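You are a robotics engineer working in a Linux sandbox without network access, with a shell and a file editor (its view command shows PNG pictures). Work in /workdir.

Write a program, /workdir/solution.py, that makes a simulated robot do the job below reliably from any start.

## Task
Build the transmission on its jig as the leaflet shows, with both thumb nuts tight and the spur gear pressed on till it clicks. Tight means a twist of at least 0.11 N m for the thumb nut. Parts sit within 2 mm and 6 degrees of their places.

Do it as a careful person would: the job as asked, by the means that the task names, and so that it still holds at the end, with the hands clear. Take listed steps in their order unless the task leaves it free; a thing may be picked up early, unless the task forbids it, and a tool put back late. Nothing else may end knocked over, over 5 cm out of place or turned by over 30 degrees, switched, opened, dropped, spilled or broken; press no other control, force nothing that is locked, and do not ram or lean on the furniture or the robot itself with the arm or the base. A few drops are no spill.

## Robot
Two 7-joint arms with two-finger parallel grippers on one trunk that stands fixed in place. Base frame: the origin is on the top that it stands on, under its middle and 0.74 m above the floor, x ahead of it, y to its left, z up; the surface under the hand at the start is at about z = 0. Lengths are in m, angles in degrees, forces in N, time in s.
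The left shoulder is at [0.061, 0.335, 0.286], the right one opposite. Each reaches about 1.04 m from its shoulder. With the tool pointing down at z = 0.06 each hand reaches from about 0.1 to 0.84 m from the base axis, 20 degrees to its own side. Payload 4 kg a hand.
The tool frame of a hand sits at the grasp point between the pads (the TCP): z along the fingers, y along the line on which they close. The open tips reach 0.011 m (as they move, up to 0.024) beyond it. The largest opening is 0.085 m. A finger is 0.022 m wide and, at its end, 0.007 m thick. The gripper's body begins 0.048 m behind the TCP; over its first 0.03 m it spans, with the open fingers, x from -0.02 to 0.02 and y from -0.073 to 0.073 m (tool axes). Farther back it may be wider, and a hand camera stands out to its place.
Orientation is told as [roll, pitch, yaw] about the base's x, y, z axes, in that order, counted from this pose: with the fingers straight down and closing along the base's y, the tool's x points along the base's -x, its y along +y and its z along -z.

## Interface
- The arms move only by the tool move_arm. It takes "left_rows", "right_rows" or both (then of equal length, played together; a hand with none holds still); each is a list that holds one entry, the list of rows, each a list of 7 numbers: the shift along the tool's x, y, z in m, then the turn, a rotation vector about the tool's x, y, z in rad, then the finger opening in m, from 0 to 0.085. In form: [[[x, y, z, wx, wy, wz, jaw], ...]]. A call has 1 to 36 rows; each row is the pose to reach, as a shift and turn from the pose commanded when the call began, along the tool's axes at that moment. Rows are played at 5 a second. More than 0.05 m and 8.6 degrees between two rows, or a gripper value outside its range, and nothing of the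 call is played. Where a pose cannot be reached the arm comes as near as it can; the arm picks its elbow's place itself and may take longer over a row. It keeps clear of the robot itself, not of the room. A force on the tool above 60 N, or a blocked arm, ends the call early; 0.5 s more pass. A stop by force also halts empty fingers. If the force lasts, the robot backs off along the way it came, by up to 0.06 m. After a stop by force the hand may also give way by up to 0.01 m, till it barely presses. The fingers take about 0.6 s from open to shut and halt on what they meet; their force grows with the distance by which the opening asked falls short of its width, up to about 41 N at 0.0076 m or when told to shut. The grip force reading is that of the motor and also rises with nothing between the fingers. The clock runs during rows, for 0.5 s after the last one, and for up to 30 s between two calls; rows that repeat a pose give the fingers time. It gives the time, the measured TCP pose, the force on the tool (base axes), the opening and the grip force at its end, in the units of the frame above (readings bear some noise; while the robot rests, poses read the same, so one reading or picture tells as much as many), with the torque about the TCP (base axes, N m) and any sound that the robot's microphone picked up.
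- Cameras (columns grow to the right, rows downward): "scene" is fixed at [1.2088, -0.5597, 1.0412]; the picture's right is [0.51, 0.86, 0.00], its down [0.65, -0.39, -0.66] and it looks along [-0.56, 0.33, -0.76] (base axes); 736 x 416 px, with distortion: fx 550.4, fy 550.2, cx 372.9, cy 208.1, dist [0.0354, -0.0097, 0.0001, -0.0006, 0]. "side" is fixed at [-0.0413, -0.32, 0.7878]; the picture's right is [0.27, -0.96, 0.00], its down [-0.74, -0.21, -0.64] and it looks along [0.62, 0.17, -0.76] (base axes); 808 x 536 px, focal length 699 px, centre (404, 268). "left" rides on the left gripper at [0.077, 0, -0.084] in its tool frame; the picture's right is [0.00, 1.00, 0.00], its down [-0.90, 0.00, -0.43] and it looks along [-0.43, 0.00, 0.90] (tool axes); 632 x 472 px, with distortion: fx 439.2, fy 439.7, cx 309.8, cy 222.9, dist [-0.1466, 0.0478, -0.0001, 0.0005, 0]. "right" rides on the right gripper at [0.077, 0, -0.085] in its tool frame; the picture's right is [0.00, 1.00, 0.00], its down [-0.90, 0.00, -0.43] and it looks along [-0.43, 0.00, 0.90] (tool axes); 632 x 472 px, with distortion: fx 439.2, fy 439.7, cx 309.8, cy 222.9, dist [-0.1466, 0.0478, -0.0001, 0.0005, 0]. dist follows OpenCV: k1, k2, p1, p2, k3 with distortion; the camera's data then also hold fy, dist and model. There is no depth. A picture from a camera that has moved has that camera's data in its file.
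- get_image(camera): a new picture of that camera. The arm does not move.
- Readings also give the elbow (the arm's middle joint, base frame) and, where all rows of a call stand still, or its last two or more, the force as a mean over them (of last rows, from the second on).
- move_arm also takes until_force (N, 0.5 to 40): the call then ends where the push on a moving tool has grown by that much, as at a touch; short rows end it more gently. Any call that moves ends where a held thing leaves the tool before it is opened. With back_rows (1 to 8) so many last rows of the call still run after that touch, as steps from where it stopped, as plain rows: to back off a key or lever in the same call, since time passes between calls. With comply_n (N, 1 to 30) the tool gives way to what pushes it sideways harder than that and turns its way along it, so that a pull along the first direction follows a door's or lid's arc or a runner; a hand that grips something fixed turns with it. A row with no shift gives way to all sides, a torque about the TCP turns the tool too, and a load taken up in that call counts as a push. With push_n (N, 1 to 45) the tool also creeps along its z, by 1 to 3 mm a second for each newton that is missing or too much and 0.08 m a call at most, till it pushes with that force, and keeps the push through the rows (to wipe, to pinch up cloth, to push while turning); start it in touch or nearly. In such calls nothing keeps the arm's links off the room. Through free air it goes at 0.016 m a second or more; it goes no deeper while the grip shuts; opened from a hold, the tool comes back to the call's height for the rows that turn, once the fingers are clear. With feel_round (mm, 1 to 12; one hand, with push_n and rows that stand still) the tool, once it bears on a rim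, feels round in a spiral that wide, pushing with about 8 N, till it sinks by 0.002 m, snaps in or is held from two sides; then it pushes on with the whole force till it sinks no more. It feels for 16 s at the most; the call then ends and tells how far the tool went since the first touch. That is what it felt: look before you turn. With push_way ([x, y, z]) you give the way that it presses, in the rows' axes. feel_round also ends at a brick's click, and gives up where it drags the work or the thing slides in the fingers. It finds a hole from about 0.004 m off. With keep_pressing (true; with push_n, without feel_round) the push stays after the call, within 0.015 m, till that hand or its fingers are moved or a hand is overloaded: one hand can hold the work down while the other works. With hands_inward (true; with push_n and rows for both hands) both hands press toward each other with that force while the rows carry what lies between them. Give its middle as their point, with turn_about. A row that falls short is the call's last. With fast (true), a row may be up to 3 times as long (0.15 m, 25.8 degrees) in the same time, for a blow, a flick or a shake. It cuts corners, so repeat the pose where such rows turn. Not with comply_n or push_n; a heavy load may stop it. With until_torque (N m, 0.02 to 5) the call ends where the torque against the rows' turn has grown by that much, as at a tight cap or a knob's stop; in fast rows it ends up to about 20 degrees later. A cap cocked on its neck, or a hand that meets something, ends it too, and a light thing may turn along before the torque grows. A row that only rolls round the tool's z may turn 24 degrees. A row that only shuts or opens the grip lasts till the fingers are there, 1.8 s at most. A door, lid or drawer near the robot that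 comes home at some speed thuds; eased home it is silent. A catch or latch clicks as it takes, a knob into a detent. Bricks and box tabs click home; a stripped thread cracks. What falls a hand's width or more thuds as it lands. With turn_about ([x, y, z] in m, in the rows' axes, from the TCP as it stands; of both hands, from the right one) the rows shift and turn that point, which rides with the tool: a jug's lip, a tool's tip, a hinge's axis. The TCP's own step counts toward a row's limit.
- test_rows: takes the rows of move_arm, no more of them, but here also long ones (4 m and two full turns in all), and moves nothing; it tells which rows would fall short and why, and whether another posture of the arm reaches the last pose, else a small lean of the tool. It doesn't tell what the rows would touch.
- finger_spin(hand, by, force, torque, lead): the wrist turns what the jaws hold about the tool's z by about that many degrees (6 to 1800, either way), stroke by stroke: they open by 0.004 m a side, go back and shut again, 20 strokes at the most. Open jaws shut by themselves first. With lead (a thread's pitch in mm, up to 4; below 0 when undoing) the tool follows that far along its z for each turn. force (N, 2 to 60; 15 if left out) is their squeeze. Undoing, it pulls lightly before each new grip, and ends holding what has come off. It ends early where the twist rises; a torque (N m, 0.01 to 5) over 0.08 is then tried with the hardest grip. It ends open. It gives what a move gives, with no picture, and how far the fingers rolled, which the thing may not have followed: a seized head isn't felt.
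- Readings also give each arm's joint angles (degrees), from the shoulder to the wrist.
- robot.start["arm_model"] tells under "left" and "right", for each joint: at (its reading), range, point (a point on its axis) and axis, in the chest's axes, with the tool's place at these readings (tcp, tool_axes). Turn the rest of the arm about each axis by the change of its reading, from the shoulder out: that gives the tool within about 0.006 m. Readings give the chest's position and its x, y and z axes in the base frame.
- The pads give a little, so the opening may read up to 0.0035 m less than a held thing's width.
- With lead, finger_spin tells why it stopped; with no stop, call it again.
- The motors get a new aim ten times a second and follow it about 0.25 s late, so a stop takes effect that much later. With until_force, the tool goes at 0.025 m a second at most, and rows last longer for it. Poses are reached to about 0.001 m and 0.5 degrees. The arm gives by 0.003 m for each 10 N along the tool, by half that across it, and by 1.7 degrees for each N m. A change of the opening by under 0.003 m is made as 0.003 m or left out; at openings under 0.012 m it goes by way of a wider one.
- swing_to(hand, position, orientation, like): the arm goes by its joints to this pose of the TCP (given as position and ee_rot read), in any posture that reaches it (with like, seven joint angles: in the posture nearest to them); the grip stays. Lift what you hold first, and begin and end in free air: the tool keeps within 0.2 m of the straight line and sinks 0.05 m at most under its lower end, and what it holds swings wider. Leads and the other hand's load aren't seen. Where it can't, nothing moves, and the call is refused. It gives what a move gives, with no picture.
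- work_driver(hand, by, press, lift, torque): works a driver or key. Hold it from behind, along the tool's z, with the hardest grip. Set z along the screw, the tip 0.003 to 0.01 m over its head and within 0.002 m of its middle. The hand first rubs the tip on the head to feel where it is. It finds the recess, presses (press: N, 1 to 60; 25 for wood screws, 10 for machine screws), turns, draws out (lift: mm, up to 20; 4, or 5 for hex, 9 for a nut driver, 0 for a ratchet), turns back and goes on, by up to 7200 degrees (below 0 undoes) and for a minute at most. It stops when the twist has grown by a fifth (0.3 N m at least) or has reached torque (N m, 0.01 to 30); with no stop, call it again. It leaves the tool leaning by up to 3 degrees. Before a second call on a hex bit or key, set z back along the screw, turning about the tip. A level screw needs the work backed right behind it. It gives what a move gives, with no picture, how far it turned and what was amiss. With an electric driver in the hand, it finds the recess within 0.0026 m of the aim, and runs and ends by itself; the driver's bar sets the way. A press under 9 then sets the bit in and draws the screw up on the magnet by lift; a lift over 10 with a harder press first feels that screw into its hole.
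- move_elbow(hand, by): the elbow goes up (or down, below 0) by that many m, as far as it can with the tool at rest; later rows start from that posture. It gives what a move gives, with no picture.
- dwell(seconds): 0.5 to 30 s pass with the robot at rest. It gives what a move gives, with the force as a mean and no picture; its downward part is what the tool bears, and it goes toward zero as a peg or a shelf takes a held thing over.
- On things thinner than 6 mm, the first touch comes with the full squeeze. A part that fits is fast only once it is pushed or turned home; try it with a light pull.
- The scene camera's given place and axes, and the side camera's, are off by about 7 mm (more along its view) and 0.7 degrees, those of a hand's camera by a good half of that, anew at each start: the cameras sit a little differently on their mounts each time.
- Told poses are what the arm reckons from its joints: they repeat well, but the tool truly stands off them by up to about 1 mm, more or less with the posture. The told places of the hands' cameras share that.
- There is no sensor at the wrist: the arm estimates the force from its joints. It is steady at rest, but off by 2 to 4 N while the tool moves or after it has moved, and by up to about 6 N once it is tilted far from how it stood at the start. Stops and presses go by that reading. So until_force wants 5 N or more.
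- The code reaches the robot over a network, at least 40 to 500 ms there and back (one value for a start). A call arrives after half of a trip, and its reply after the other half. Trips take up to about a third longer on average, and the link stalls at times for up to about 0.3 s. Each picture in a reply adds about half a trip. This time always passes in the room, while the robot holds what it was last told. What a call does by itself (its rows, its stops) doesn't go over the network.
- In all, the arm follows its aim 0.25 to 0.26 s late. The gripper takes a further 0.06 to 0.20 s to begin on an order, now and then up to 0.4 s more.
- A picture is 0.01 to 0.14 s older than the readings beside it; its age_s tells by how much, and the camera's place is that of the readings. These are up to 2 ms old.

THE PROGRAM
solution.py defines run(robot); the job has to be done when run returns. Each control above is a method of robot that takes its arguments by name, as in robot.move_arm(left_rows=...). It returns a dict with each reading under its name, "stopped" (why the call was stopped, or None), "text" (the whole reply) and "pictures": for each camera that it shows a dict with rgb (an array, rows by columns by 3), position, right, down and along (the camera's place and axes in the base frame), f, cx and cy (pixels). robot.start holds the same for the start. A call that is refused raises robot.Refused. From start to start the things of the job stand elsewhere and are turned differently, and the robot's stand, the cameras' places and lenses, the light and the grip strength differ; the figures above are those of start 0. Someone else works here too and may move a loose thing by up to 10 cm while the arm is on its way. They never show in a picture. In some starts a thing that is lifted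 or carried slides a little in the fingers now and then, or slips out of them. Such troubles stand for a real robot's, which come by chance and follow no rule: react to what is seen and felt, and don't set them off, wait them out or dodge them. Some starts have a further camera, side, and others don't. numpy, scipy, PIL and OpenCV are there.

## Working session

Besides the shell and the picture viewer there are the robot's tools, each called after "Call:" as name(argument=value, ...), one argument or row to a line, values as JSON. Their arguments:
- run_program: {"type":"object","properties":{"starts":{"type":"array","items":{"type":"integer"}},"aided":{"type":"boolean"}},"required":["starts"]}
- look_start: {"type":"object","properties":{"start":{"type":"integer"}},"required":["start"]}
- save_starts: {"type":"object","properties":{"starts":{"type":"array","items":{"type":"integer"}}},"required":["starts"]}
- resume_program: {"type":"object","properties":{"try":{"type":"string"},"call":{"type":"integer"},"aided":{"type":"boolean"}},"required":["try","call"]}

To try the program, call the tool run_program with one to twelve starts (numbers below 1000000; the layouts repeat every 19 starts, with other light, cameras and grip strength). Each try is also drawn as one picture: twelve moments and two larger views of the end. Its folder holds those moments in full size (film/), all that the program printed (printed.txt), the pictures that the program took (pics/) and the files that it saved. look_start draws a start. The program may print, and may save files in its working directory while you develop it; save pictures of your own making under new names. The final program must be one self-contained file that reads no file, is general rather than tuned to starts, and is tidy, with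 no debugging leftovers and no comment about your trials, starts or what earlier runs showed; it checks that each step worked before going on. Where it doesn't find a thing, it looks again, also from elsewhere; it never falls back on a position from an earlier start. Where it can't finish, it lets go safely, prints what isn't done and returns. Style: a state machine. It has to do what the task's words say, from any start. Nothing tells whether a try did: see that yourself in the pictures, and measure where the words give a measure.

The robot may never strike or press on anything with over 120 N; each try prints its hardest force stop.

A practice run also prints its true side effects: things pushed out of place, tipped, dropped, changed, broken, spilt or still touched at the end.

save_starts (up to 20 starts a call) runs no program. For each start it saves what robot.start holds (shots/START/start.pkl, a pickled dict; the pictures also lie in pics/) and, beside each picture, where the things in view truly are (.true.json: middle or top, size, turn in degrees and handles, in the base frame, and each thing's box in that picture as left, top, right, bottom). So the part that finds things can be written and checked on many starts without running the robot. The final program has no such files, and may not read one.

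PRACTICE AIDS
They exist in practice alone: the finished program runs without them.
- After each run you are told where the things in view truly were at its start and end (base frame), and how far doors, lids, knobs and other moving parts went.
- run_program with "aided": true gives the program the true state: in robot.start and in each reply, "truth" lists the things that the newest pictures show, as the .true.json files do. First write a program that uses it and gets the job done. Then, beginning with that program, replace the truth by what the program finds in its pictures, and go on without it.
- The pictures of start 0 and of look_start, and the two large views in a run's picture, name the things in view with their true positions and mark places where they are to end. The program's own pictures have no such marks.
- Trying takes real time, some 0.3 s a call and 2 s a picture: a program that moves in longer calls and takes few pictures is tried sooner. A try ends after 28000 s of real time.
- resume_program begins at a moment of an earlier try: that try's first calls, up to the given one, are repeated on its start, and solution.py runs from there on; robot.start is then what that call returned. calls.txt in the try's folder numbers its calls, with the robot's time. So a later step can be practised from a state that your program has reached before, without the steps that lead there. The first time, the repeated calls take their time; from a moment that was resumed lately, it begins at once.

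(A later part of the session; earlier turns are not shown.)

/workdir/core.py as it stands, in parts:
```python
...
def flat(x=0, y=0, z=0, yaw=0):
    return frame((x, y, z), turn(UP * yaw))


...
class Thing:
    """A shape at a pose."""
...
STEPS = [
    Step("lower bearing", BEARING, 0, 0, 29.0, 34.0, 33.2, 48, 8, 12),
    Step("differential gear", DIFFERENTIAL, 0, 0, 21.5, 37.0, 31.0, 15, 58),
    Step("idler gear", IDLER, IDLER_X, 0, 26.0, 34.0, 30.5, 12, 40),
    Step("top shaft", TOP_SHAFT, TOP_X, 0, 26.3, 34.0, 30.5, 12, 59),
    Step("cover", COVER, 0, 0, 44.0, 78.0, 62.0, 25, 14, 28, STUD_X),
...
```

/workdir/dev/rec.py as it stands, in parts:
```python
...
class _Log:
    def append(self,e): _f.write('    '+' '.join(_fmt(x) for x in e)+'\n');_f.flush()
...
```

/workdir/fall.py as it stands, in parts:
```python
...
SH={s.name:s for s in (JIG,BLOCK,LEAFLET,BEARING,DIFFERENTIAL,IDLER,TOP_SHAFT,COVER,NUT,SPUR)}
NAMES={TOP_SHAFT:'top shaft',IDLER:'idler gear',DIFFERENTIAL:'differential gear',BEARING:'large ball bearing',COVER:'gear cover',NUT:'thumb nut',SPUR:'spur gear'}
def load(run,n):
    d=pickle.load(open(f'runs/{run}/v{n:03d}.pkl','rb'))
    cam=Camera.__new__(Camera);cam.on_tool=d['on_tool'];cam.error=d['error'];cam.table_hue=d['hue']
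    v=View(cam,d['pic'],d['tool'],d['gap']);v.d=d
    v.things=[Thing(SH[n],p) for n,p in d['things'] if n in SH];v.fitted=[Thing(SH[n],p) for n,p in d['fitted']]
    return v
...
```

View /workdir/v/a.png

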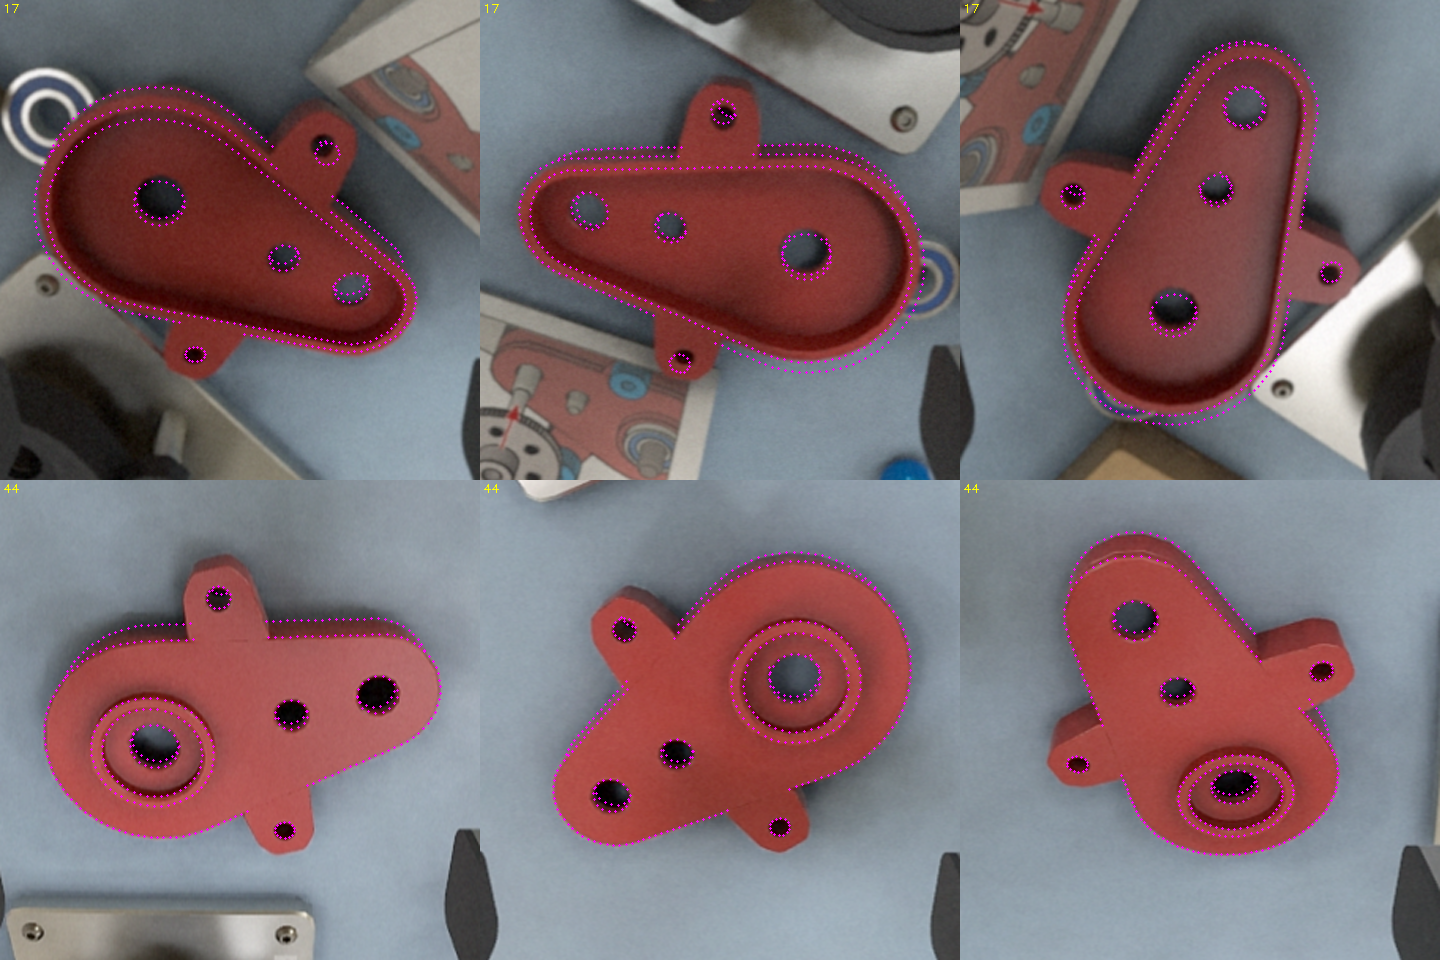

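```bash
cd /workdir && python3 - <<'E'
from fall import *
import collections
res=collections.defaultdict(list)
for r in sorted(glob.glob('runs/020_*')+glob.glob('runs/017_*')):
    ds=[pickle.load(open(f,'rb')) for f in sorted(glob.glob(r+'/v*.pkl'))]
    for d,e in zip(ds,ds[1:]):
        if d['state']=='offer' and e['state']=='check' and d['truth'] and 'work' in e:
            sh=SH[d['part'][0]];st=[s for s in STEPS if s.name==d['step']][0]
            held=Thing(sh,d['tool']@d['in_hand']).centre;seat=Thing(sh,e['work']@flat(st.x,st.y,st.seat)).centre
            near=lambda dd,p:min([np.array(t['centre'])*1000 for t in dd['truth'] if t['name']==NAMES[sh]] or [p*np.nan],key=lambda c:np.linalg.norm(c-p))
            e1=near(d,held)-held;e2=near(e,seat)-seat
            if np.isfinite(e1+e2).all(): res[d['step']].append(np.r_[e1@d['tool'][:3,:3],(e2@d['tool'][:3,:3])[:2],((e1-e2)@d['tool'][:3,:3])[:2]])
for k,a in res.items():
    a=np.array(a);print(k[:12],len(a),'held err,seat err,mis',a.mean(0).round(2).tolist(),'sd',a.std(0)[-2:].round(2).tolist())
E
```

```text
lower bearin 19 held err,seat err,mis [0.15, 0.05, 0.01, 0.38, 0.06, -0.24, -0.01] sd [0.5, 0.3]
differential 19 held err,seat err,mis [1.08, -0.17, -0.13, 1.09, -0.19, -0.01, 0.02] sd [0.4, 0.46]
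idler gear 18 held err,seat err,mis [0.24, 0.12, 0.03, 0.63, -0.05, -0.39, 0.16] sd [1.57, 0.62]
top shaft 16 held err,seat err,mis [0.66, 0.11, -0.1, 0.73, 0.02, -0.06, 0.09] sd [0.59, 0.46]
cover 14 held err,seat err,mis [-0.13, -0.23, -0.19, 0.43, -0.11, -0.56, -0.12] sd [0.58, 0.47]
first thumb  15 held err,seat err,mis [0.37, 0.08, -0.04, 0.27, 0.16, 0.1, -0.08] sd [0.39, 0.36]
second thumb 15 held err,seat err,mis [0.43, 0.0, -0.16, 0.38, -0.13, 0.05, 0.14] sd [0.41, 0.34]
upper bearin 12 held err,seat err,mis [0.24, -0.02, -0.04, 0.46, -0.28, -0.22, 0.26] sd [0.34, 0.41]
spur gear 12 held err,seat err,mis [0.62, -0.07, -0.32, 0.52, -0.13, 0.1, 0.06] sd [0.45, 0.37]
```

```bash
cd /workdir && ls && wc -l src/*.py && cat build.py && cat src/a_geometry.py src/b_arm.py
```

```text
ba.py
ba9.pkl
build.py
cal.pkl
col.pkl
core.py
data.py
dev
ed.py
fall.py
geo.py
lib0.py
mont.py
pics
runs
rv.py
shots
solution.py
src
start0
starts.txt
t1.py
t2.py
t3.py
t_a.py
t_cal.py
t_chk.py
t_col.py
t_dbg.py
t_drift.py
t_edge.py
t_find.py
t_nom.py
t_plan.py
t_slide.py
t_study.py
t_tr.py
t_true.py
t_v.py
t_v2.py
tr.sh
tr2.sh
v
   82 src/a_geometry.py
  160 src/b_arm.py
  219 src/c_shapes.py
  227 src/d_vision.py
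  168 src/e_scene.py
  152 src/f_plan.py
  469 src/g_job.py
 1477 total
import sys,glob
parts=sorted(glob.glob('src/*.py'))
txt=''.join(open(p).read() for p in parts)
open('core.py','w').write(txt)
for t in sys.argv[1:]: txt+='\n\n'+open(t).read()
open('solution.py','w').write(txt)
print(len(txt.split('\n')),'lines')
"""Builds the transmission on its jig with the right arm and its hand camera.

Lengths are in mm, angles in degrees; poses are 4 x 4 matrices in the base frame.
"""
from dataclasses import dataclass
from functools import lru_cache
from itertools import islice, product

import cv2
import numpy as np
from scipy.ndimage import gaussian_filter1d, maximum_filter, minimum_filter
from scipy.optimize import least_squares
from scipy.spatial.transform import Rotation

# ---------------------------------------------------------------- geometry

UP = np.array([0.0, 0.0, 1.0])
FINGERS_DOWN = np.diag([-1.0, 1.0, -1.0])


def unit(v):
    return v / np.maximum(np.linalg.norm(v, axis=-1, keepdims=True), 1e-9)


def turn(vector):
    return Rotation.from_rotvec(vector, degrees=True).as_matrix()


def frame(position=(0, 0, 0), axes=np.eye(3)):
    position = np.asarray(position, float)
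    pose = np.zeros(np.broadcast_shapes(position.shape[:-1], axes.shape[:-2]) + (4, 4))
    pose[..., :3, :3], pose[..., :3, 3], pose[..., 3, 3] = axes, position, 1
    return pose


def flat(x=0, y=0, z=0, yaw=0):
    return frame((x, y, z), turn(UP * yaw))


def inverse(pose):
    return np.linalg.inv(pose)


def carry(pose, points):
    """The points (n x 3) of a frame, or of a stack of frames, in its parent frame."""
    return points @ np.swapaxes(pose[..., :3, :3], -1, -2) + pose[..., None, :3, 3]


def halfway(a, b):
    rotation = Rotation.from_matrix(np.array([a[:3, :3], b[:3, :3]])).mean()
    return frame((a[:3, 3] + b[:3, 3]) / 2, rotation.as_matrix())


def angle_between(a, b):
    return np.degrees(np.arccos(np.clip(np.sum(unit(a) * unit(b), -1), -1, 1)))


def swing(a, b):
    """The shortest rotation vector that takes direction a to direction b."""
    return unit(np.cross(a, b)) * angle_between(a, b)


def heading(v):
    return np.degrees(np.arctan2(v[..., 1], v[..., 0]))


def wrap(angle):
    return (angle + 180) % 360 - 180


def tool_pose(stance):
    """A stance is x, y, z, the lean about x and y, and the yaw of the tool."""
    stance = np.asarray(stance, float)
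    lean = turn(stance[..., 3:6] * [1, 1, 0])
    return frame(stance[..., :3], lean @ turn(stance[..., 5:6] * UP) @ FINGERS_DOWN)


def stance_of(pose):
    lean = swing(-UP, pose[:3, 2])
    yaw = heading((turn(-lean) @ pose[:3, :3] @ FINGERS_DOWN)[:, 0])
    return np.r_[pose[:3, 3], lean[:2], yaw]


# ---------------------------------------------------------------- the arm

SHOULDER = np.array([60.0, -335.0, 286.0])
UPPER_ARM, FOREARM, HAND = 421.0, 314.0, 310.0
HOME = np.array([420.0, -200.0, 280.0, 0.0, 0.0, 0.0])
HOME_JOINTS = [-10, 25, -30, 90, 15, 75, 140]
OPEN = 85.0


class Trouble(Exception):
    """A step did not go as planned."""


def overhang(gap):
    """How far the finger tips reach beyond the TCP at this opening."""
    return np.sqrt(56.0 ** 2 - (gap / 2 - 6.3) ** 2) - 31.7


def posture(poses):
    """Stretch, forearm twist, wrist bend and wrist roll at tool poses, with the elbow up."""
    x, y, z, tcp = (poses[..., :3, k] for k in range(4))
    span = tcp - HAND * z - SHOULDER
    stretch = np.linalg.norm(span, axis=-1, keepdims=True)
    out = span / stretch
    along = (UPPER_ARM ** 2 - FOREARM ** 2 + stretch ** 2) / (2 * stretch)
    rise = np.sqrt(np.maximum(UPPER_ARM ** 2 - along ** 2, 0))
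    forearm = unit(span - along * out - rise * unit(UP - out * out[..., 2:]))
    twist = angle_between(np.cross(UP, out), np.cross(forearm, z))
    roll = wrap(np.degrees(np.arctan2(np.sum(forearm * y, -1), np.sum(forearm * x, -1))) - 10)
    return stretch[..., 0], twist, angle_between(forearm, z), roll


def in_reach(poses, spare=0.0):
    """Whether the arm reaches these poses; spare (0 to 1) keeps it off its limits."""
    stretch, twist, bend, roll = posture(poses)
    return ((stretch > 265 + 20 * spare) & (stretch < 722 - 10 * spare) & (twist < 140 - 20 * spare)
            & (bend > 8 + 7 * spare) & (bend < 114 - 6 * spare) & (np.abs(roll) < 172 - 22 * spare))


def between(stances, step=40.0, lean=7.5):
    """Stances along straight legs through the given ones, close enough to be rows."""
    path = []
    for a, b in zip(stances[:-1], stances[1:]):
        d = b - a
        count = max(np.linalg.norm(d[:3]) / step, np.linalg.norm(d[3:]) / lean)
        path += list(np.linspace(a, b, int(np.ceil(count - 1e-6)) + 1)[1:])
    return np.array(path or stances[-1:])


class Arm:
    """One arm, commanded in the base frame.

    aim is the pose from which rows count. It is drawn toward the readings after each move,
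    so that the next one makes up for the error of the last.
    """

    def __init__(self, robot, side):
        self.robot, self.side = robot, side
        self.reply = robot.start
        self.aim = self.pose
        self.jaw = min(self.gap, OPEN)
        self.heard = ""

    def reading(self, name):
        return np.array(self.reply[f"{self.side}_{name}"], float)

    @property
    def pose(self):
        axes = Rotation.from_euler("xyz", self.reading("ee_rot"), degrees=True).as_matrix()
        return frame(self.reading("position") * 1000, axes @ FINGERS_DOWN)

    @property
    def gap(self):
        return float(self.reading("finger_gap")) * 1000

    @property
    def force(self):
        return self.reading("ft_force")

    @property
    def roll(self):
        return self.reading("joint angles")[6]

    @property
    def why(self):
        return self.reply["stopped"] or "out of reach"

    def note(self, reply):
        self.reply = reply
        self.heard += reply.get("heard", "")

    def rows(self, poses, jaw):
        steps = inverse(self.aim) @ poses
        turns = Rotation.from_matrix(steps[:, :3, :3]).as_rotvec()
        for k in range(1, len(turns)):
            if np.linalg.norm(turns[k] - turns[k - 1]) > np.pi:
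                turns[k] -= 2 * np.pi * unit(turns[k])
        return np.c_[steps[:, :3, 3] / 1000, turns, np.full(len(poses), jaw / 1000)].tolist()

    def can_play(self, poses, then=()):
        """Whether the robot finds the poses, and then some more, in reach."""
        poses = np.array([*poses[np.linspace(0, len(poses) - 1, min(len(poses), 30)).astype(int)], *then])
        return "fall short" not in self.robot.test_rows(**{f"{self.side}_rows": [self.rows(poses, self.jaw)]})["text"]

    def play(self, poses, jaw=None, **options):
        """Moves through the poses; tells whether the last one was reached."""
        self.jaw = self.jaw if jaw is None else float(np.clip(jaw, 0, OPEN))
        for first in range(0, len(poses), 20):
            leg, start = poses[first:first + 20], self.aim
            rows = {f"{self.side}_rows": [self.rows(leg, self.jaw)]}
            self.note(self.robot.move_arm(**rows, **options))
            if self.reply["stopped"] or "out of reach" in self.reply["text"]:
                self.aim = self.pose
                if "on the row's line" in self.reply["text"]:
                    way = unit(leg[-1][:3, 3] - start[:3, 3])
                    gone = way @ (self.pose[:3, 3] - start[:3, 3])
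                    self.aim = frame(start[:3, 3] + gone * way, start[:3, :3])
                return False
            self.aim = halfway(leg[-1], self.pose)
        return True

    def move(self, goal, jaw=None, step=40.0, **options):
        """Moves straight to a pose, turning the short way."""
        start, end = stance_of(self.aim), stance_of(goal)
        end[5] = start[5] + wrap(end[5] - start[5])
        return self.play(tool_pose(between([start, end], step)), jaw, **options)

    def shift(self, by, **options):
        return self.move(frame(by) @ self.aim, **options)

    def bear_down(self, target, limit, step=2.5):
        """Steps down over a target position till the push passes the limit, and keeps that push straight.

        After each step it yields how far the tool is above the target and how far it sank.
        """
        idle, push, off = self.force, np.zeros(3), self.pose[:3, 3] - target
        while push[2] < limit and off[2] > -3:
            aside = np.clip(0.015 * np.clip(push[2], 0, 10) * push - 0.7 * off, -1.5, 1.5)
            goal, before = frame([*aside[:2], -step]) @ self.aim, off[2]
            if not self.play(np.array([goal, goal])):
                return
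            self.aim, push, off = goal, self.force - idle, self.pose[:3, 3] - target
            LOG.append(("down", off, push))
            yield off[2], before - off[2]

    def relax(self):
        """Takes the push off."""
        self.move(frame(self.pose[:3, 3], self.aim[:3, :3]), step=8)

    def set_jaw(self, jaw):
        self.play(self.aim[None], jaw)

    def call(self, control, **arguments):
        self.note(getattr(self.robot, control)(hand=self.side, **arguments))
        self.aim = self.pose

    def rest(self):
        self.note(self.robot.dwell(seconds=0.5))
```

```bash
cd /workdir && cat src/c_shapes.py src/d_vision.py
```

```text
# ---------------------------------------------------------------- shapes


@dataclass
class Solid:
    """An upright prism: a disc, drawn out by length along x and by width to either side.

    edges names those that show in pictures: t the top rim, b the bottom rim, s the sides.
    """
    r: float
    z0: float
    z1: float
    edges: str = ""
    paint: str = ""
    x: float = 0.0
    y: float = 0.0
    length: float = 0.0
    width: float = 0.0
    taper: float = 0.0
    hole: bool = False
    inset: float = 0.25

    def distance(self, p):
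        along, across = p[..., 0] - self.x, np.maximum(np.abs(p[..., 1] - self.y) - self.width, 0)
        slope = self.taper / self.length if self.taper else 0.0
        s = np.clip(along - across * slope / np.sqrt(1 - slope ** 2), 0, self.length)
        side = np.hypot(along - s, across) - self.r + s * slope
        end = np.maximum(self.z0 - p[..., 2], p[..., 2] - self.z1) - 0.5 * self.hole
        return np.where((side > 0) & (end > 0), np.hypot(side, end), np.maximum(side, end))

    def rim(self, z, inset=0.0, spacing=2.0):
        """Points and tangents round the outline at height z."""
        angle = np.radians(np.arange(0.5, 361))
        out = np.c_[np.cos(angle), np.sin(angle)]
        far = self.length * out[:, :1] > self.taper
        outline = (out * (self.r - self.taper * far - inset) + [self.x, self.y]
                   + np.c_[far * self.length, np.sign(out[:, 1]) * self.width])
        run = np.r_[0, np.cumsum(np.linalg.norm(np.diff(outline, axis=0), axis=1))]
        at = np.linspace(0, run[-1], max(14, int(run[-1] / spacing)), endpoint=False)
        here, ahead = (np.c_[np.interp(s, run, outline[:, 0]), np.interp(s, run, outline[:, 1]), 0 * s + z]
                       for s in (at, at + 0.05))
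        return here, unit(ahead - here)


class Shape:
    """A rigid thing as a list of solids and holes, with its edges and painted spots."""

    def __init__(self, name, solids, spacing=2.0):
        self.name, self.solids = name, solids
        rims, spots = [], []
        for s in solids:
            for letter, z, up in (("t", s.z1, 1), ("b", s.z0, -1)):
                if letter in s.edges:
                    points, tangents = s.rim(z, spacing=spacing)
                    beside = points + np.cross(tangents, UP) - up * UP
                    keep = s.hole | (self.distance(beside) > 0) | (s.z1 - s.z0 < 1)
                    rims.append((points[keep], tangents[keep]))
            if s.paint:
                for z, inset in ((s.z0, s.inset), (s.z1, s.inset), ((s.z0 + s.z1) / 2, 0)):
                    points = s.rim(z, inset * s.r, 3 * spacing)[0]
                    spots += [(p, s.paint) for p in points[np.abs(self.distance(points)) < 0.3]]
        if rims:
            self.points, self.tangents = map(np.concatenate, zip(*rims))
            self.spots, self.paints = map(np.array, zip(*spots))
        self.bodies = [np.concatenate([s.rim(z, spacing=5.0)[0] for z in (s.z0, s.z1)]) for s in solids if not s.hole]
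        self.hull = np.concatenate(self.bodies)
        self.centre = (self.hull.min(0) + self.hull.max(0)) / 2
        self.radius = np.linalg.norm(self.hull - self.centre, axis=1).max()

    def distance(self, p):
        d = np.full(p.shape[:-1], np.inf)
        for s in self.solids:
            d = np.maximum(d, -s.distance(p)) if s.hole else np.minimum(d, s.distance(p))
        return d

    def edges(self, eye):
        """The rims, and the sides of the round solids as they show from the eye."""
        points, tangents = [self.points], [self.tangents]
        for s in self.solids:
            if "s" in s.edges:
                toward = eye - [s.x, s.y, eye[2]]
                half = np.degrees(np.arccos(min(1, s.r / max(np.linalg.norm(toward), 1e-6))))
                heights = np.arange(s.z0 + 1.5, s.z1 - 1, 1.5)[:, None]
                steep = np.linalg.norm(toward) < 0.2 * abs(eye[2] - s.z1)
                for side in () if steep else (-half, half):
                    points.append([s.x, s.y, 0] + s.r * turn(UP * side) @ unit(toward) + heights * UP)
                    tangents.append(np.ones_like(heights) * UP)
        return np.concatenate(points), np.concatenate(tangents)

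    def hides(self, points, eye):
        """Which of the points this shape hides from the eye; both in its own frame."""
        rays = unit(eye - points)
        nearest = np.sum((self.centre - points) * rays, -1)
        passing = np.linalg.norm(points + nearest[:, None] * rays - self.centre, axis=1) < self.radius
        steps = np.maximum(nearest[passing, None] - self.radius, 1) + np.arange(0, 2 * self.radius, 2.5)
        hidden = np.zeros(len(points), bool)
        trail = points[passing, None] + steps[..., None] * rays[passing, None]
        hidden[passing] = (self.distance(trail) < -0.2).any(axis=1)
        return hidden


IDLER_X, TOP_X, STUD_X, STUD_Y = 40.8, 65.6, 30.0, 38.0
CASE = dict(length=TOP_X, taper=14.4)

JIG = Shape("jig", [
    Solid(5, 0, 8, "t", x=-38, length=134, width=49),
    *[Solid(3.9, 8, 8.4, "t", x=x, y=y) for x in (-34, 91.8) for y in (-45, 45)],
    Solid(32.2, 14, 44, "t", "black", inset=0.05, **CASE),
    Solid(8.5, 34, 44, x=STUD_X, width=STUD_Y),
    *[Solid(5, 8, 34, x=STUD_X, y=y) for y in (-STUD_Y, STUD_Y)],
    *[Solid(2.5, 44, 69, "s", x=STUD_X, y=y) for y in (-STUD_Y, STUD_Y)],
    Solid(28.9, 34, 44, hole=True, **CASE),
    Solid(14.6, 29, 34, "t", hole=True),
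    Solid(8.1, 14, 29, "t", hole=True),
    *[Solid(4.3, 26, 34, "t", x=x, hole=True) for x in (IDLER_X, TOP_X)],
], spacing=3.0)
BLOCK = Shape("gear block", [Solid(2, 0, 22, "t", "wood", x=-83, length=166, width=30, inset=3)], spacing=5.0)
LEAFLET = Shape("leaflet", [Solid(5, -120, 3, x=-210, length=420, y=120, width=180)])

BEARING = Shape("bearing", [
    Solid(13.9, 0, 8, "tb"),
    Solid(11.7, 7.9, 8, "t", "navy", inset=0.15),
    Solid(8.2, 7.9, 8, "t"),
    Solid(6, 0, 8, "t", hole=True),
], spacing=1.5)
DIFFERENTIAL = Shape("differential gear", [
    Solid(25.8, 17.2, 29.5, "tb", "cream"),
    Solid(16.3, 29.5, 31.3, "", "cream"),
    Solid(7.8, 15.5, 17.2, "b"),
    Solid(5.6, 1.5, 15.5, "s"),
    Solid(5.6, 31.3, 56.5, "s", "black"),
    Solid(4.2, 0, 58, "tb"),
])
IDLER = Shape("idler gear", [
    Solid(14.5, 13, 24.8, "tb", "brass"),
    Solid(6.7, 8, 13, "bs"),
    Solid(6.7, 24.8, 27, "t"),
    Solid(3.9, 1.2, 8, "s"),
    Solid(3.9, 27, 38.8, "s"),
    Solid(2.6, 0, 40, "tb"),
], spacing=1.5)
TOP_SHAFT = Shape("top shaft", [
    Solid(10.5, 13, 25.4, "tbs", "steel"),
    Solid(6.7, 8, 13, "bs"),
    Solid(3.9, 1.2, 8, "s"),
    Solid(5, 25.4, 46.5, "ts"),
    Solid(3.25, 46.5, 57.8, "s"),
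    Solid(2.3, 0, 59, "tb"),
], spacing=1.5)
COVER = Shape("cover", [
    Solid(32.2, 0, 14, "tb", "red", **CASE),
    Solid(8.5, 0, 14, "", "red", x=STUD_X, width=STUD_Y),
    Solid(17.5, 14, 18.6, "t"),
    Solid(14.2, 14, 18.6, "t", hole=True),
    Solid(28.9, 0, 10, "b", hole=True, **CASE),
    Solid(7.05, 10, 14, "tb", hole=True),
    Solid(4.57, 10, 14, "tb", x=IDLER_X, hole=True),
    Solid(5.63, 10, 14, "tb", x=TOP_X, hole=True),
    *[Solid(3.05, 0, 14, "tb", x=STUD_X, y=y, hole=True) for y in (-STUD_Y, STUD_Y)],
])
NUT = Shape("thumb nut", [
    Solid(9.2, 3, 13, "tbs", "blue"),
    Solid(5.8, 0, 3, "b"),
    Solid(2.9, 0, 13, "tb", hole=True),
], spacing=1.5)
SPUR = Shape("spur gear", [
    Solid(26.7, 0, 5, "t", "white", inset=0.15),
    Solid(9, 5, 15, "t", "white"),
    Solid(3.5, 0, 15, "t", hole=True),
])


def box_points(x, y, z, spacing):
    """Points on the faces of a box given by three ranges; the first eight are its corners."""
    corners = np.stack(np.meshgrid(x, y, z), -1).reshape(-1, 3)
    ticks = [np.linspace(*r, int(np.ceil(abs(r[1] - r[0]) / spacing)) + 1) for r in (x, y, z)]
    grid = np.stack(np.meshgrid(*ticks), -1).reshape(-1, 3)
    return np.r_[corners, grid[np.isin(grid, corners).any(1) & ~np.isin(grid, corners).all(1)]]


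def finger_boxes(gap):
    """The pads and links of both fingers, in the tool frame."""
    tip, inner = overhang(gap), gap / 2
    pieces = [((-11, 11), (inner, inner + 7.5), (tip - 38, tip), 4),
              ((-13, 13), (inner + 7, inner + 15), (tip - 42, tip - 15), 7),
              ((-19, 19), (inner * 0.6, inner + 31), (-78, tip - 42), 13)]
    return [box_points(x, side * np.array(y), z, spacing) for x, y, z, spacing in pieces for side in (-1, 1)]


@lru_cache(64)
def hand_points(gap):
    body = box_points((-38, 38), (-48, 48), (-150, -70), 20)
    camera = box_points((40, 105), (-28, 28), (-125, -72), 14)
    wrist = box_points((-45, 45), (-45, 45), (-340, -150), 32)
    return np.concatenate(finger_boxes(gap) + [body, camera, wrist])


@dataclass(eq=False)
class Thing:
    """A shape at a pose."""
    shape: Shape
    pose: np.ndarray

    @property
    def centre(self):
        return carry(self.pose, self.shape.centre[None])[0]

    @property
    def tilt(self):
        return angle_between(self.pose[:3, 2], UP)

    def distance(self, points):
        return self.shape.distance(carry(inverse(self.pose), points))

    def hides(self, points, eye):
        local = carry(inverse(self.pose), np.r_[points, [eye]])
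        return self.shape.hides(local[:-1], local[-1])


# ---------------------------------------------------------------- pictures

# Lowest and highest log red and log blue (over green) and log brightness, against the table's.
PAINTS = {
    "table": ((-0.05, -0.05, -1.0), (0.05, 0.05, 1.0)),
    "steel": ((0.05, -0.33, -1.3), (0.25, -0.03, 2.0)),
    "white": ((0.07, -0.18, -0.2), (0.2, -0.02, 2.0)),
    "paper": ((0.07, -0.25, -0.5), (0.25, -0.02, 2.0)),
    "black": ((0.02, -0.42, -4.0), (0.3, -0.01, -0.7)),
    "cream": ((0.08, -0.4, -0.5), (0.21, -0.19, 2.0)),
    "brass": ((0.03, -2.0, -2.0), (0.34, -0.42, 2.0)),
    "wood": ((0.25, -0.52, -1.0), (0.46, -0.24, 1.0)),
    "red": ((0.5, -0.4, -3.0), (3.0, 0.15, 1.0)),
    "blue": ((-5.0, 0.02, -3.0), (-0.38, 0.8, 1.0)),
    "navy": ((-0.38, 0.06, -1.5), (0.12, 0.6, 1.0)),
}


def log_colours(rgb):
    r, g, b = np.moveaxis(np.log(cv2.GaussianBlur(rgb, (0, 0), 0.8) + 6), -1, 0)
    return np.stack([r - g, b - g, (r + g + b) / 3], -1)


def sample(image, uv):
    rows = uv.astype(np.float32).reshape(len(uv), -1, 2)
    values = cv2.remap(image, rows[..., 0], rows[..., 1], cv2.INTER_LINEAR, borderMode=cv2.BORDER_CONSTANT)
    return values.reshape(uv.shape[:-1] + image.shape[2:])


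def nudge(x):
    return frame(x[:3], turn(x[3:6]))


class Camera:
    """The hand camera: where it sits on the tool, how far off that it truly is, the table's hue."""

    def __init__(self, picture, tool):
        axes = Rotation.from_matrix(np.array([picture["right"], picture["down"], picture["along"]], float).T)
        self.on_tool = inverse(tool) @ frame(np.array(picture["position"]) * 1000, axes.as_matrix())
        self.error = np.eye(4)
        self.table_hue = None


class View:
    """One picture of the hand camera."""

    def __init__(self, camera, picture, tool, gap):
        self.camera, self.tool, self.gap = camera, tool, gap
        self.rgb = picture["rgb"].astype(np.float32)
        self.told = tool @ camera.on_tool
        self.focal = np.array([picture["f"], picture.get("fy", picture["f"])])
        self.middle = np.array([picture["cx"], picture["cy"]])
        self.lens = np.array(picture.get("dist", np.zeros(5)), float)
        self.maps = {}

    @property
    def pose(self):
        return self.told @ self.camera.error

    @property
    def eye(self):
        return self.pose[:3, 3]

    def pixels(self, q):
        """Where points given in the camera's frame show."""
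        x, y = (np.clip(q[..., k] / np.maximum(q[..., 2], 1), -1.3, 1.3) for k in (0, 1))
        k1, k2, p1, p2, k3 = self.lens
        r = x * x + y * y
        gain = 1 + r * (k1 + r * (k2 + r * k3))
        bent = np.stack([x * gain + 2 * p1 * x * y + p2 * (r + 2 * x * x),
                         y * gain + 2 * p2 * x * y + p1 * (r + 2 * y * y)], -1)
        return bent * self.focal + self.middle

    def project(self, points):
        return self.pixels(carry(inverse(self.pose), points))

    def without(self, mask, bodies):
        """The mask with 0 where the bodies, each a set of points, show."""
        mask = mask.copy()
        for points in bodies:
            cv2.fillConvexPoly(mask, cv2.convexHull(self.project(points).astype(np.int32)), 0)
        return cv2.erode(mask, np.ones((5, 5)))

    def clear(self):
        """1 where the picture shows the room, 0 on the fingers and the border."""
        key = self.camera.error.tobytes()
        if key not in self.maps:
            mask = np.zeros(self.rgb.shape[:2], np.float32)
            mask[4:-4, 4:-4] = 1
            self.maps[key] = self.without(mask, [carry(self.tool, box) for box in finger_boxes(self.gap)])
        return self.maps[key]

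    def shows(self, points, things=()):
        seen = sample(self.clear(), self.project(points)) > 0.9
        for thing in things:
            if seen.any():
                seen[seen] = ~thing.hides(points[seen], self.eye)
        return seen

    def colours(self):
        if "colours" not in self.maps:
            colours = log_colours(self.rgb) - np.r_[self.camera.table_hue, 0].astype(np.float32)
            table = np.linalg.norm(colours[..., :2], axis=-1) < 0.06
            colours[..., 2] -= np.median(colours[..., 2][table if table.any() else ~table])
            self.maps["colours"] = colours
        return self.maps["colours"]

    def paint(self, name):
        """1 where the picture has a paint, 0 elsewhere."""
        if name not in self.maps:
            self.maps[name] = cv2.inRange(self.colours(), *PAINTS[name]).astype(np.float32) / 255
        return self.maps[name]

    def grain(self, blur):
        """The direction of the edges at each pixel, as cosine and sine of twice its angle."""
        if blur not in self.maps:
            soft = cv2.GaussianBlur(np.sqrt(self.rgb), (0, 0), blur)
            gx, gy = (cv2.Sobel(soft, cv2.CV_32F, k, 1 - k) * (blur / 8) for k in (1, 0))
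            xx, yy, xy = (gx * gx).sum(-1), (gy * gy).sum(-1), (gx * gy).sum(-1)
            lines = np.stack([xx - yy, 2 * xy], -1) / (xx + yy + 0.3 ** 2)[..., None]
            self.maps[blur] = lines * self.clear()[..., None]
        return self.maps[blur]

    def edges(self, thing, others):
        """The visible edge points of a thing, in its own frame, and their normals in the picture."""
        points, tangents = thing.shape.edges(carry(inverse(thing.pose), self.eye[None])[0])
        seen = self.shows(carry(thing.pose, points), [thing, *others])
        points, tangents = points[seen], tangents[seen]
        way = unit(self.project(carry(thing.pose, points + 0.05 * tangents)) - self.project(carry(thing.pose, points)))
        return points, way[:, ::-1] * [1, -1]

    def scale(self, point):
        """Pixels for each mm at a point."""
        return self.focal[0] / np.linalg.norm(point - self.eye)

    def nearest_edges(self, uv, normals, reach, breadth):
        """For each pixel, the offset along its normal to the likeliest edge, and that edge's contrast."""
        steps = np.arange(-np.ceil(reach) - 3, np.ceil(reach) + 3.1, 0.5)
        across = uv[:, None] + steps[:, None] * normals[:, None]
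        along = (normals[:, ::-1] * [1, -1])[:, None]
        profile = np.mean([sample(self.rgb, across + k * breadth * along) for k in np.linspace(-1, 1, 5)], 0)
        slope = 2 * np.linalg.norm(gaussian_filter1d(profile, 1.6, axis=1, order=1), axis=2)
        peak = (slope == maximum_filter(slope, (1, 3))) & (np.abs(steps) <= reach)
        appeal = peak * np.sqrt(slope) * np.exp(-(steps / reach) ** 2)
        best = np.clip(appeal.argmax(1), 1, len(steps) - 2)
        before, at, after = (slope[np.arange(len(uv)), best + k] for k in (-1, 0, 1))
        offset = steps[best] + 0.25 * (before - after) / np.minimum(before - 2 * at + after, -1e-6)
        return np.where(peak.any(1), offset, reach), at * peak.any(1)


def align(thing, views, spread, others=(), axes=np.eye(3), reaches=(4, 3, 2.5, 2, 2)):
    """Fits a thing's edges to the pictures; gives the moved thing and the share of its edges that match.

    spread tells how far it may shift along, and turn about, the given axes. Where there are several
    pictures, each may also shift a little by itself, for the arm's error in its posture.
    """
    slack = [0.5 * view.scale(thing.centre) if len(views) > 1 else 0.001 for view in views]
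    pivot, spread = frame(thing.centre, axes), np.r_[spread, np.repeat(slack, 2)]
    local, x = inverse(pivot) @ thing.pose, np.zeros(len(spread))
    for reach in reaches:
        now = Thing(thing.shape, pivot @ nudge(x) @ local)
        trials = np.array([pivot @ nudge(x[:6] + 0.01 * step) @ local for step in np.eye(6)])
        normal, pull, matches = np.diag(spread ** -2), -x / spread ** 2, []
        for k, view in enumerate(views):
            points, normals = view.edges(now, others)
            if len(points) < 8:
                continue
            own, slopes = slice(6 + 2 * k, 8 + 2 * k), np.zeros((len(x), len(points)))
            uv, scale = view.project(carry(now.pose, points)), view.scale(now.centre)
            offset, contrast = view.nearest_edges(uv + x[own], normals, reach, max(1.0, 1.1 * scale))
            slopes[:6], slopes[own] = np.sum((view.project(carry(trials, points)) - uv) * normals, -1) / 0.01, normals.T
            weight = np.clip(contrast / 8 - 0.15, 0, 1) / (1 + (3 * offset / reach) ** 2)
            weight /= max(1, weight.sum() / 25)
            normal += (slopes * weight) @ slopes.T
            pull += (slopes * weight) @ offset
            matches.append((np.abs(offset) < 0.7 + 0.3 * scale) & (contrast > 2.5))
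        x += np.linalg.solve(normal, pull)
    return Thing(thing.shape, pivot @ nudge(x) @ local), np.concatenate(matches).mean() if matches else 0.0


def likeness(thing, shifts, views, others=()):
    """How well the pictures show the thing's edges and its paints, at each of some shifts."""
    edges, paints = [], []
    for view in views:
        points, normals = view.edges(thing, others)
        if len(points) < 8:
            continue
        slide = view.project(thing.centre + shifts) - view.project(thing.centre[None])
        uv = view.project(carry(thing.pose, points)) + slide[:, None]
        twice = np.c_[normals[:, 0] ** 2 - normals[:, 1] ** 2, 2 * normals[:, 0] * normals[:, 1]]
        blur = 1.0 if view.scale(thing.centre) < 1.8 else 1.8
        edges.append(np.sum(sample(view.grain(blur), uv) * twice, -1))
        spots = carry(thing.pose, thing.shape.spots)
        seen = view.shows(spots, [thing, *others])
        for name in set(thing.shape.paints[seen]):
            uv = view.project(spots[seen & (thing.shape.paints == name)]) + slide[:, None]
            paints.append(sample(view.paint(name), uv))
    if not paints:
        return np.zeros(len(shifts)), np.zeros(len(shifts))
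    return np.hstack(edges).mean(1), np.hstack(paints).mean(1)


def likeliest(thing, shifts, views, others=()):
    """The thing at that shift where the pictures look most like it."""
    edges, paints = likeness(thing, shifts, views, others)
    return Thing(thing.shape, frame(shifts[np.argmax(2 * edges + paints)]) @ thing.pose)


def sureness(thing, match, views, others, painted=True):
    """How sure it is that the pictures show a fitted thing, from 0 to 1."""
    edges, paints = likeness(thing, np.zeros((1, 3)), views, others)
    return match * np.clip(edges[0] / 0.15, 0, 1) * (min(1, paints[0] / 0.5) if painted else 1)


def slide(thing, before, after):
    """By how many pixels a held thing shows shifted from one picture to the next; inf if it looks unlike."""
    bodies = [carry(thing.pose, np.r_[s.rim(s.z0)[0], s.rim(s.z1)[0]]) for s in thing.shape.solids if not s.hole]
    on = 1 - before.without(np.ones_like(before.clear()), bodies)[..., None]
    then, now = before.grain(1.2) * on, after.grain(1.2)
    scores = cv2.matchTemplate(now, then[16:-16, 16:-16], cv2.TM_CCORR)
    if scores.max() < 0.25 * np.linalg.norm(then) * np.linalg.norm(now * on):
        return np.inf
    return np.linalg.norm(np.array(np.unravel_index(scores.argmax(), scores.shape)) - 16)


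LOG = []
```

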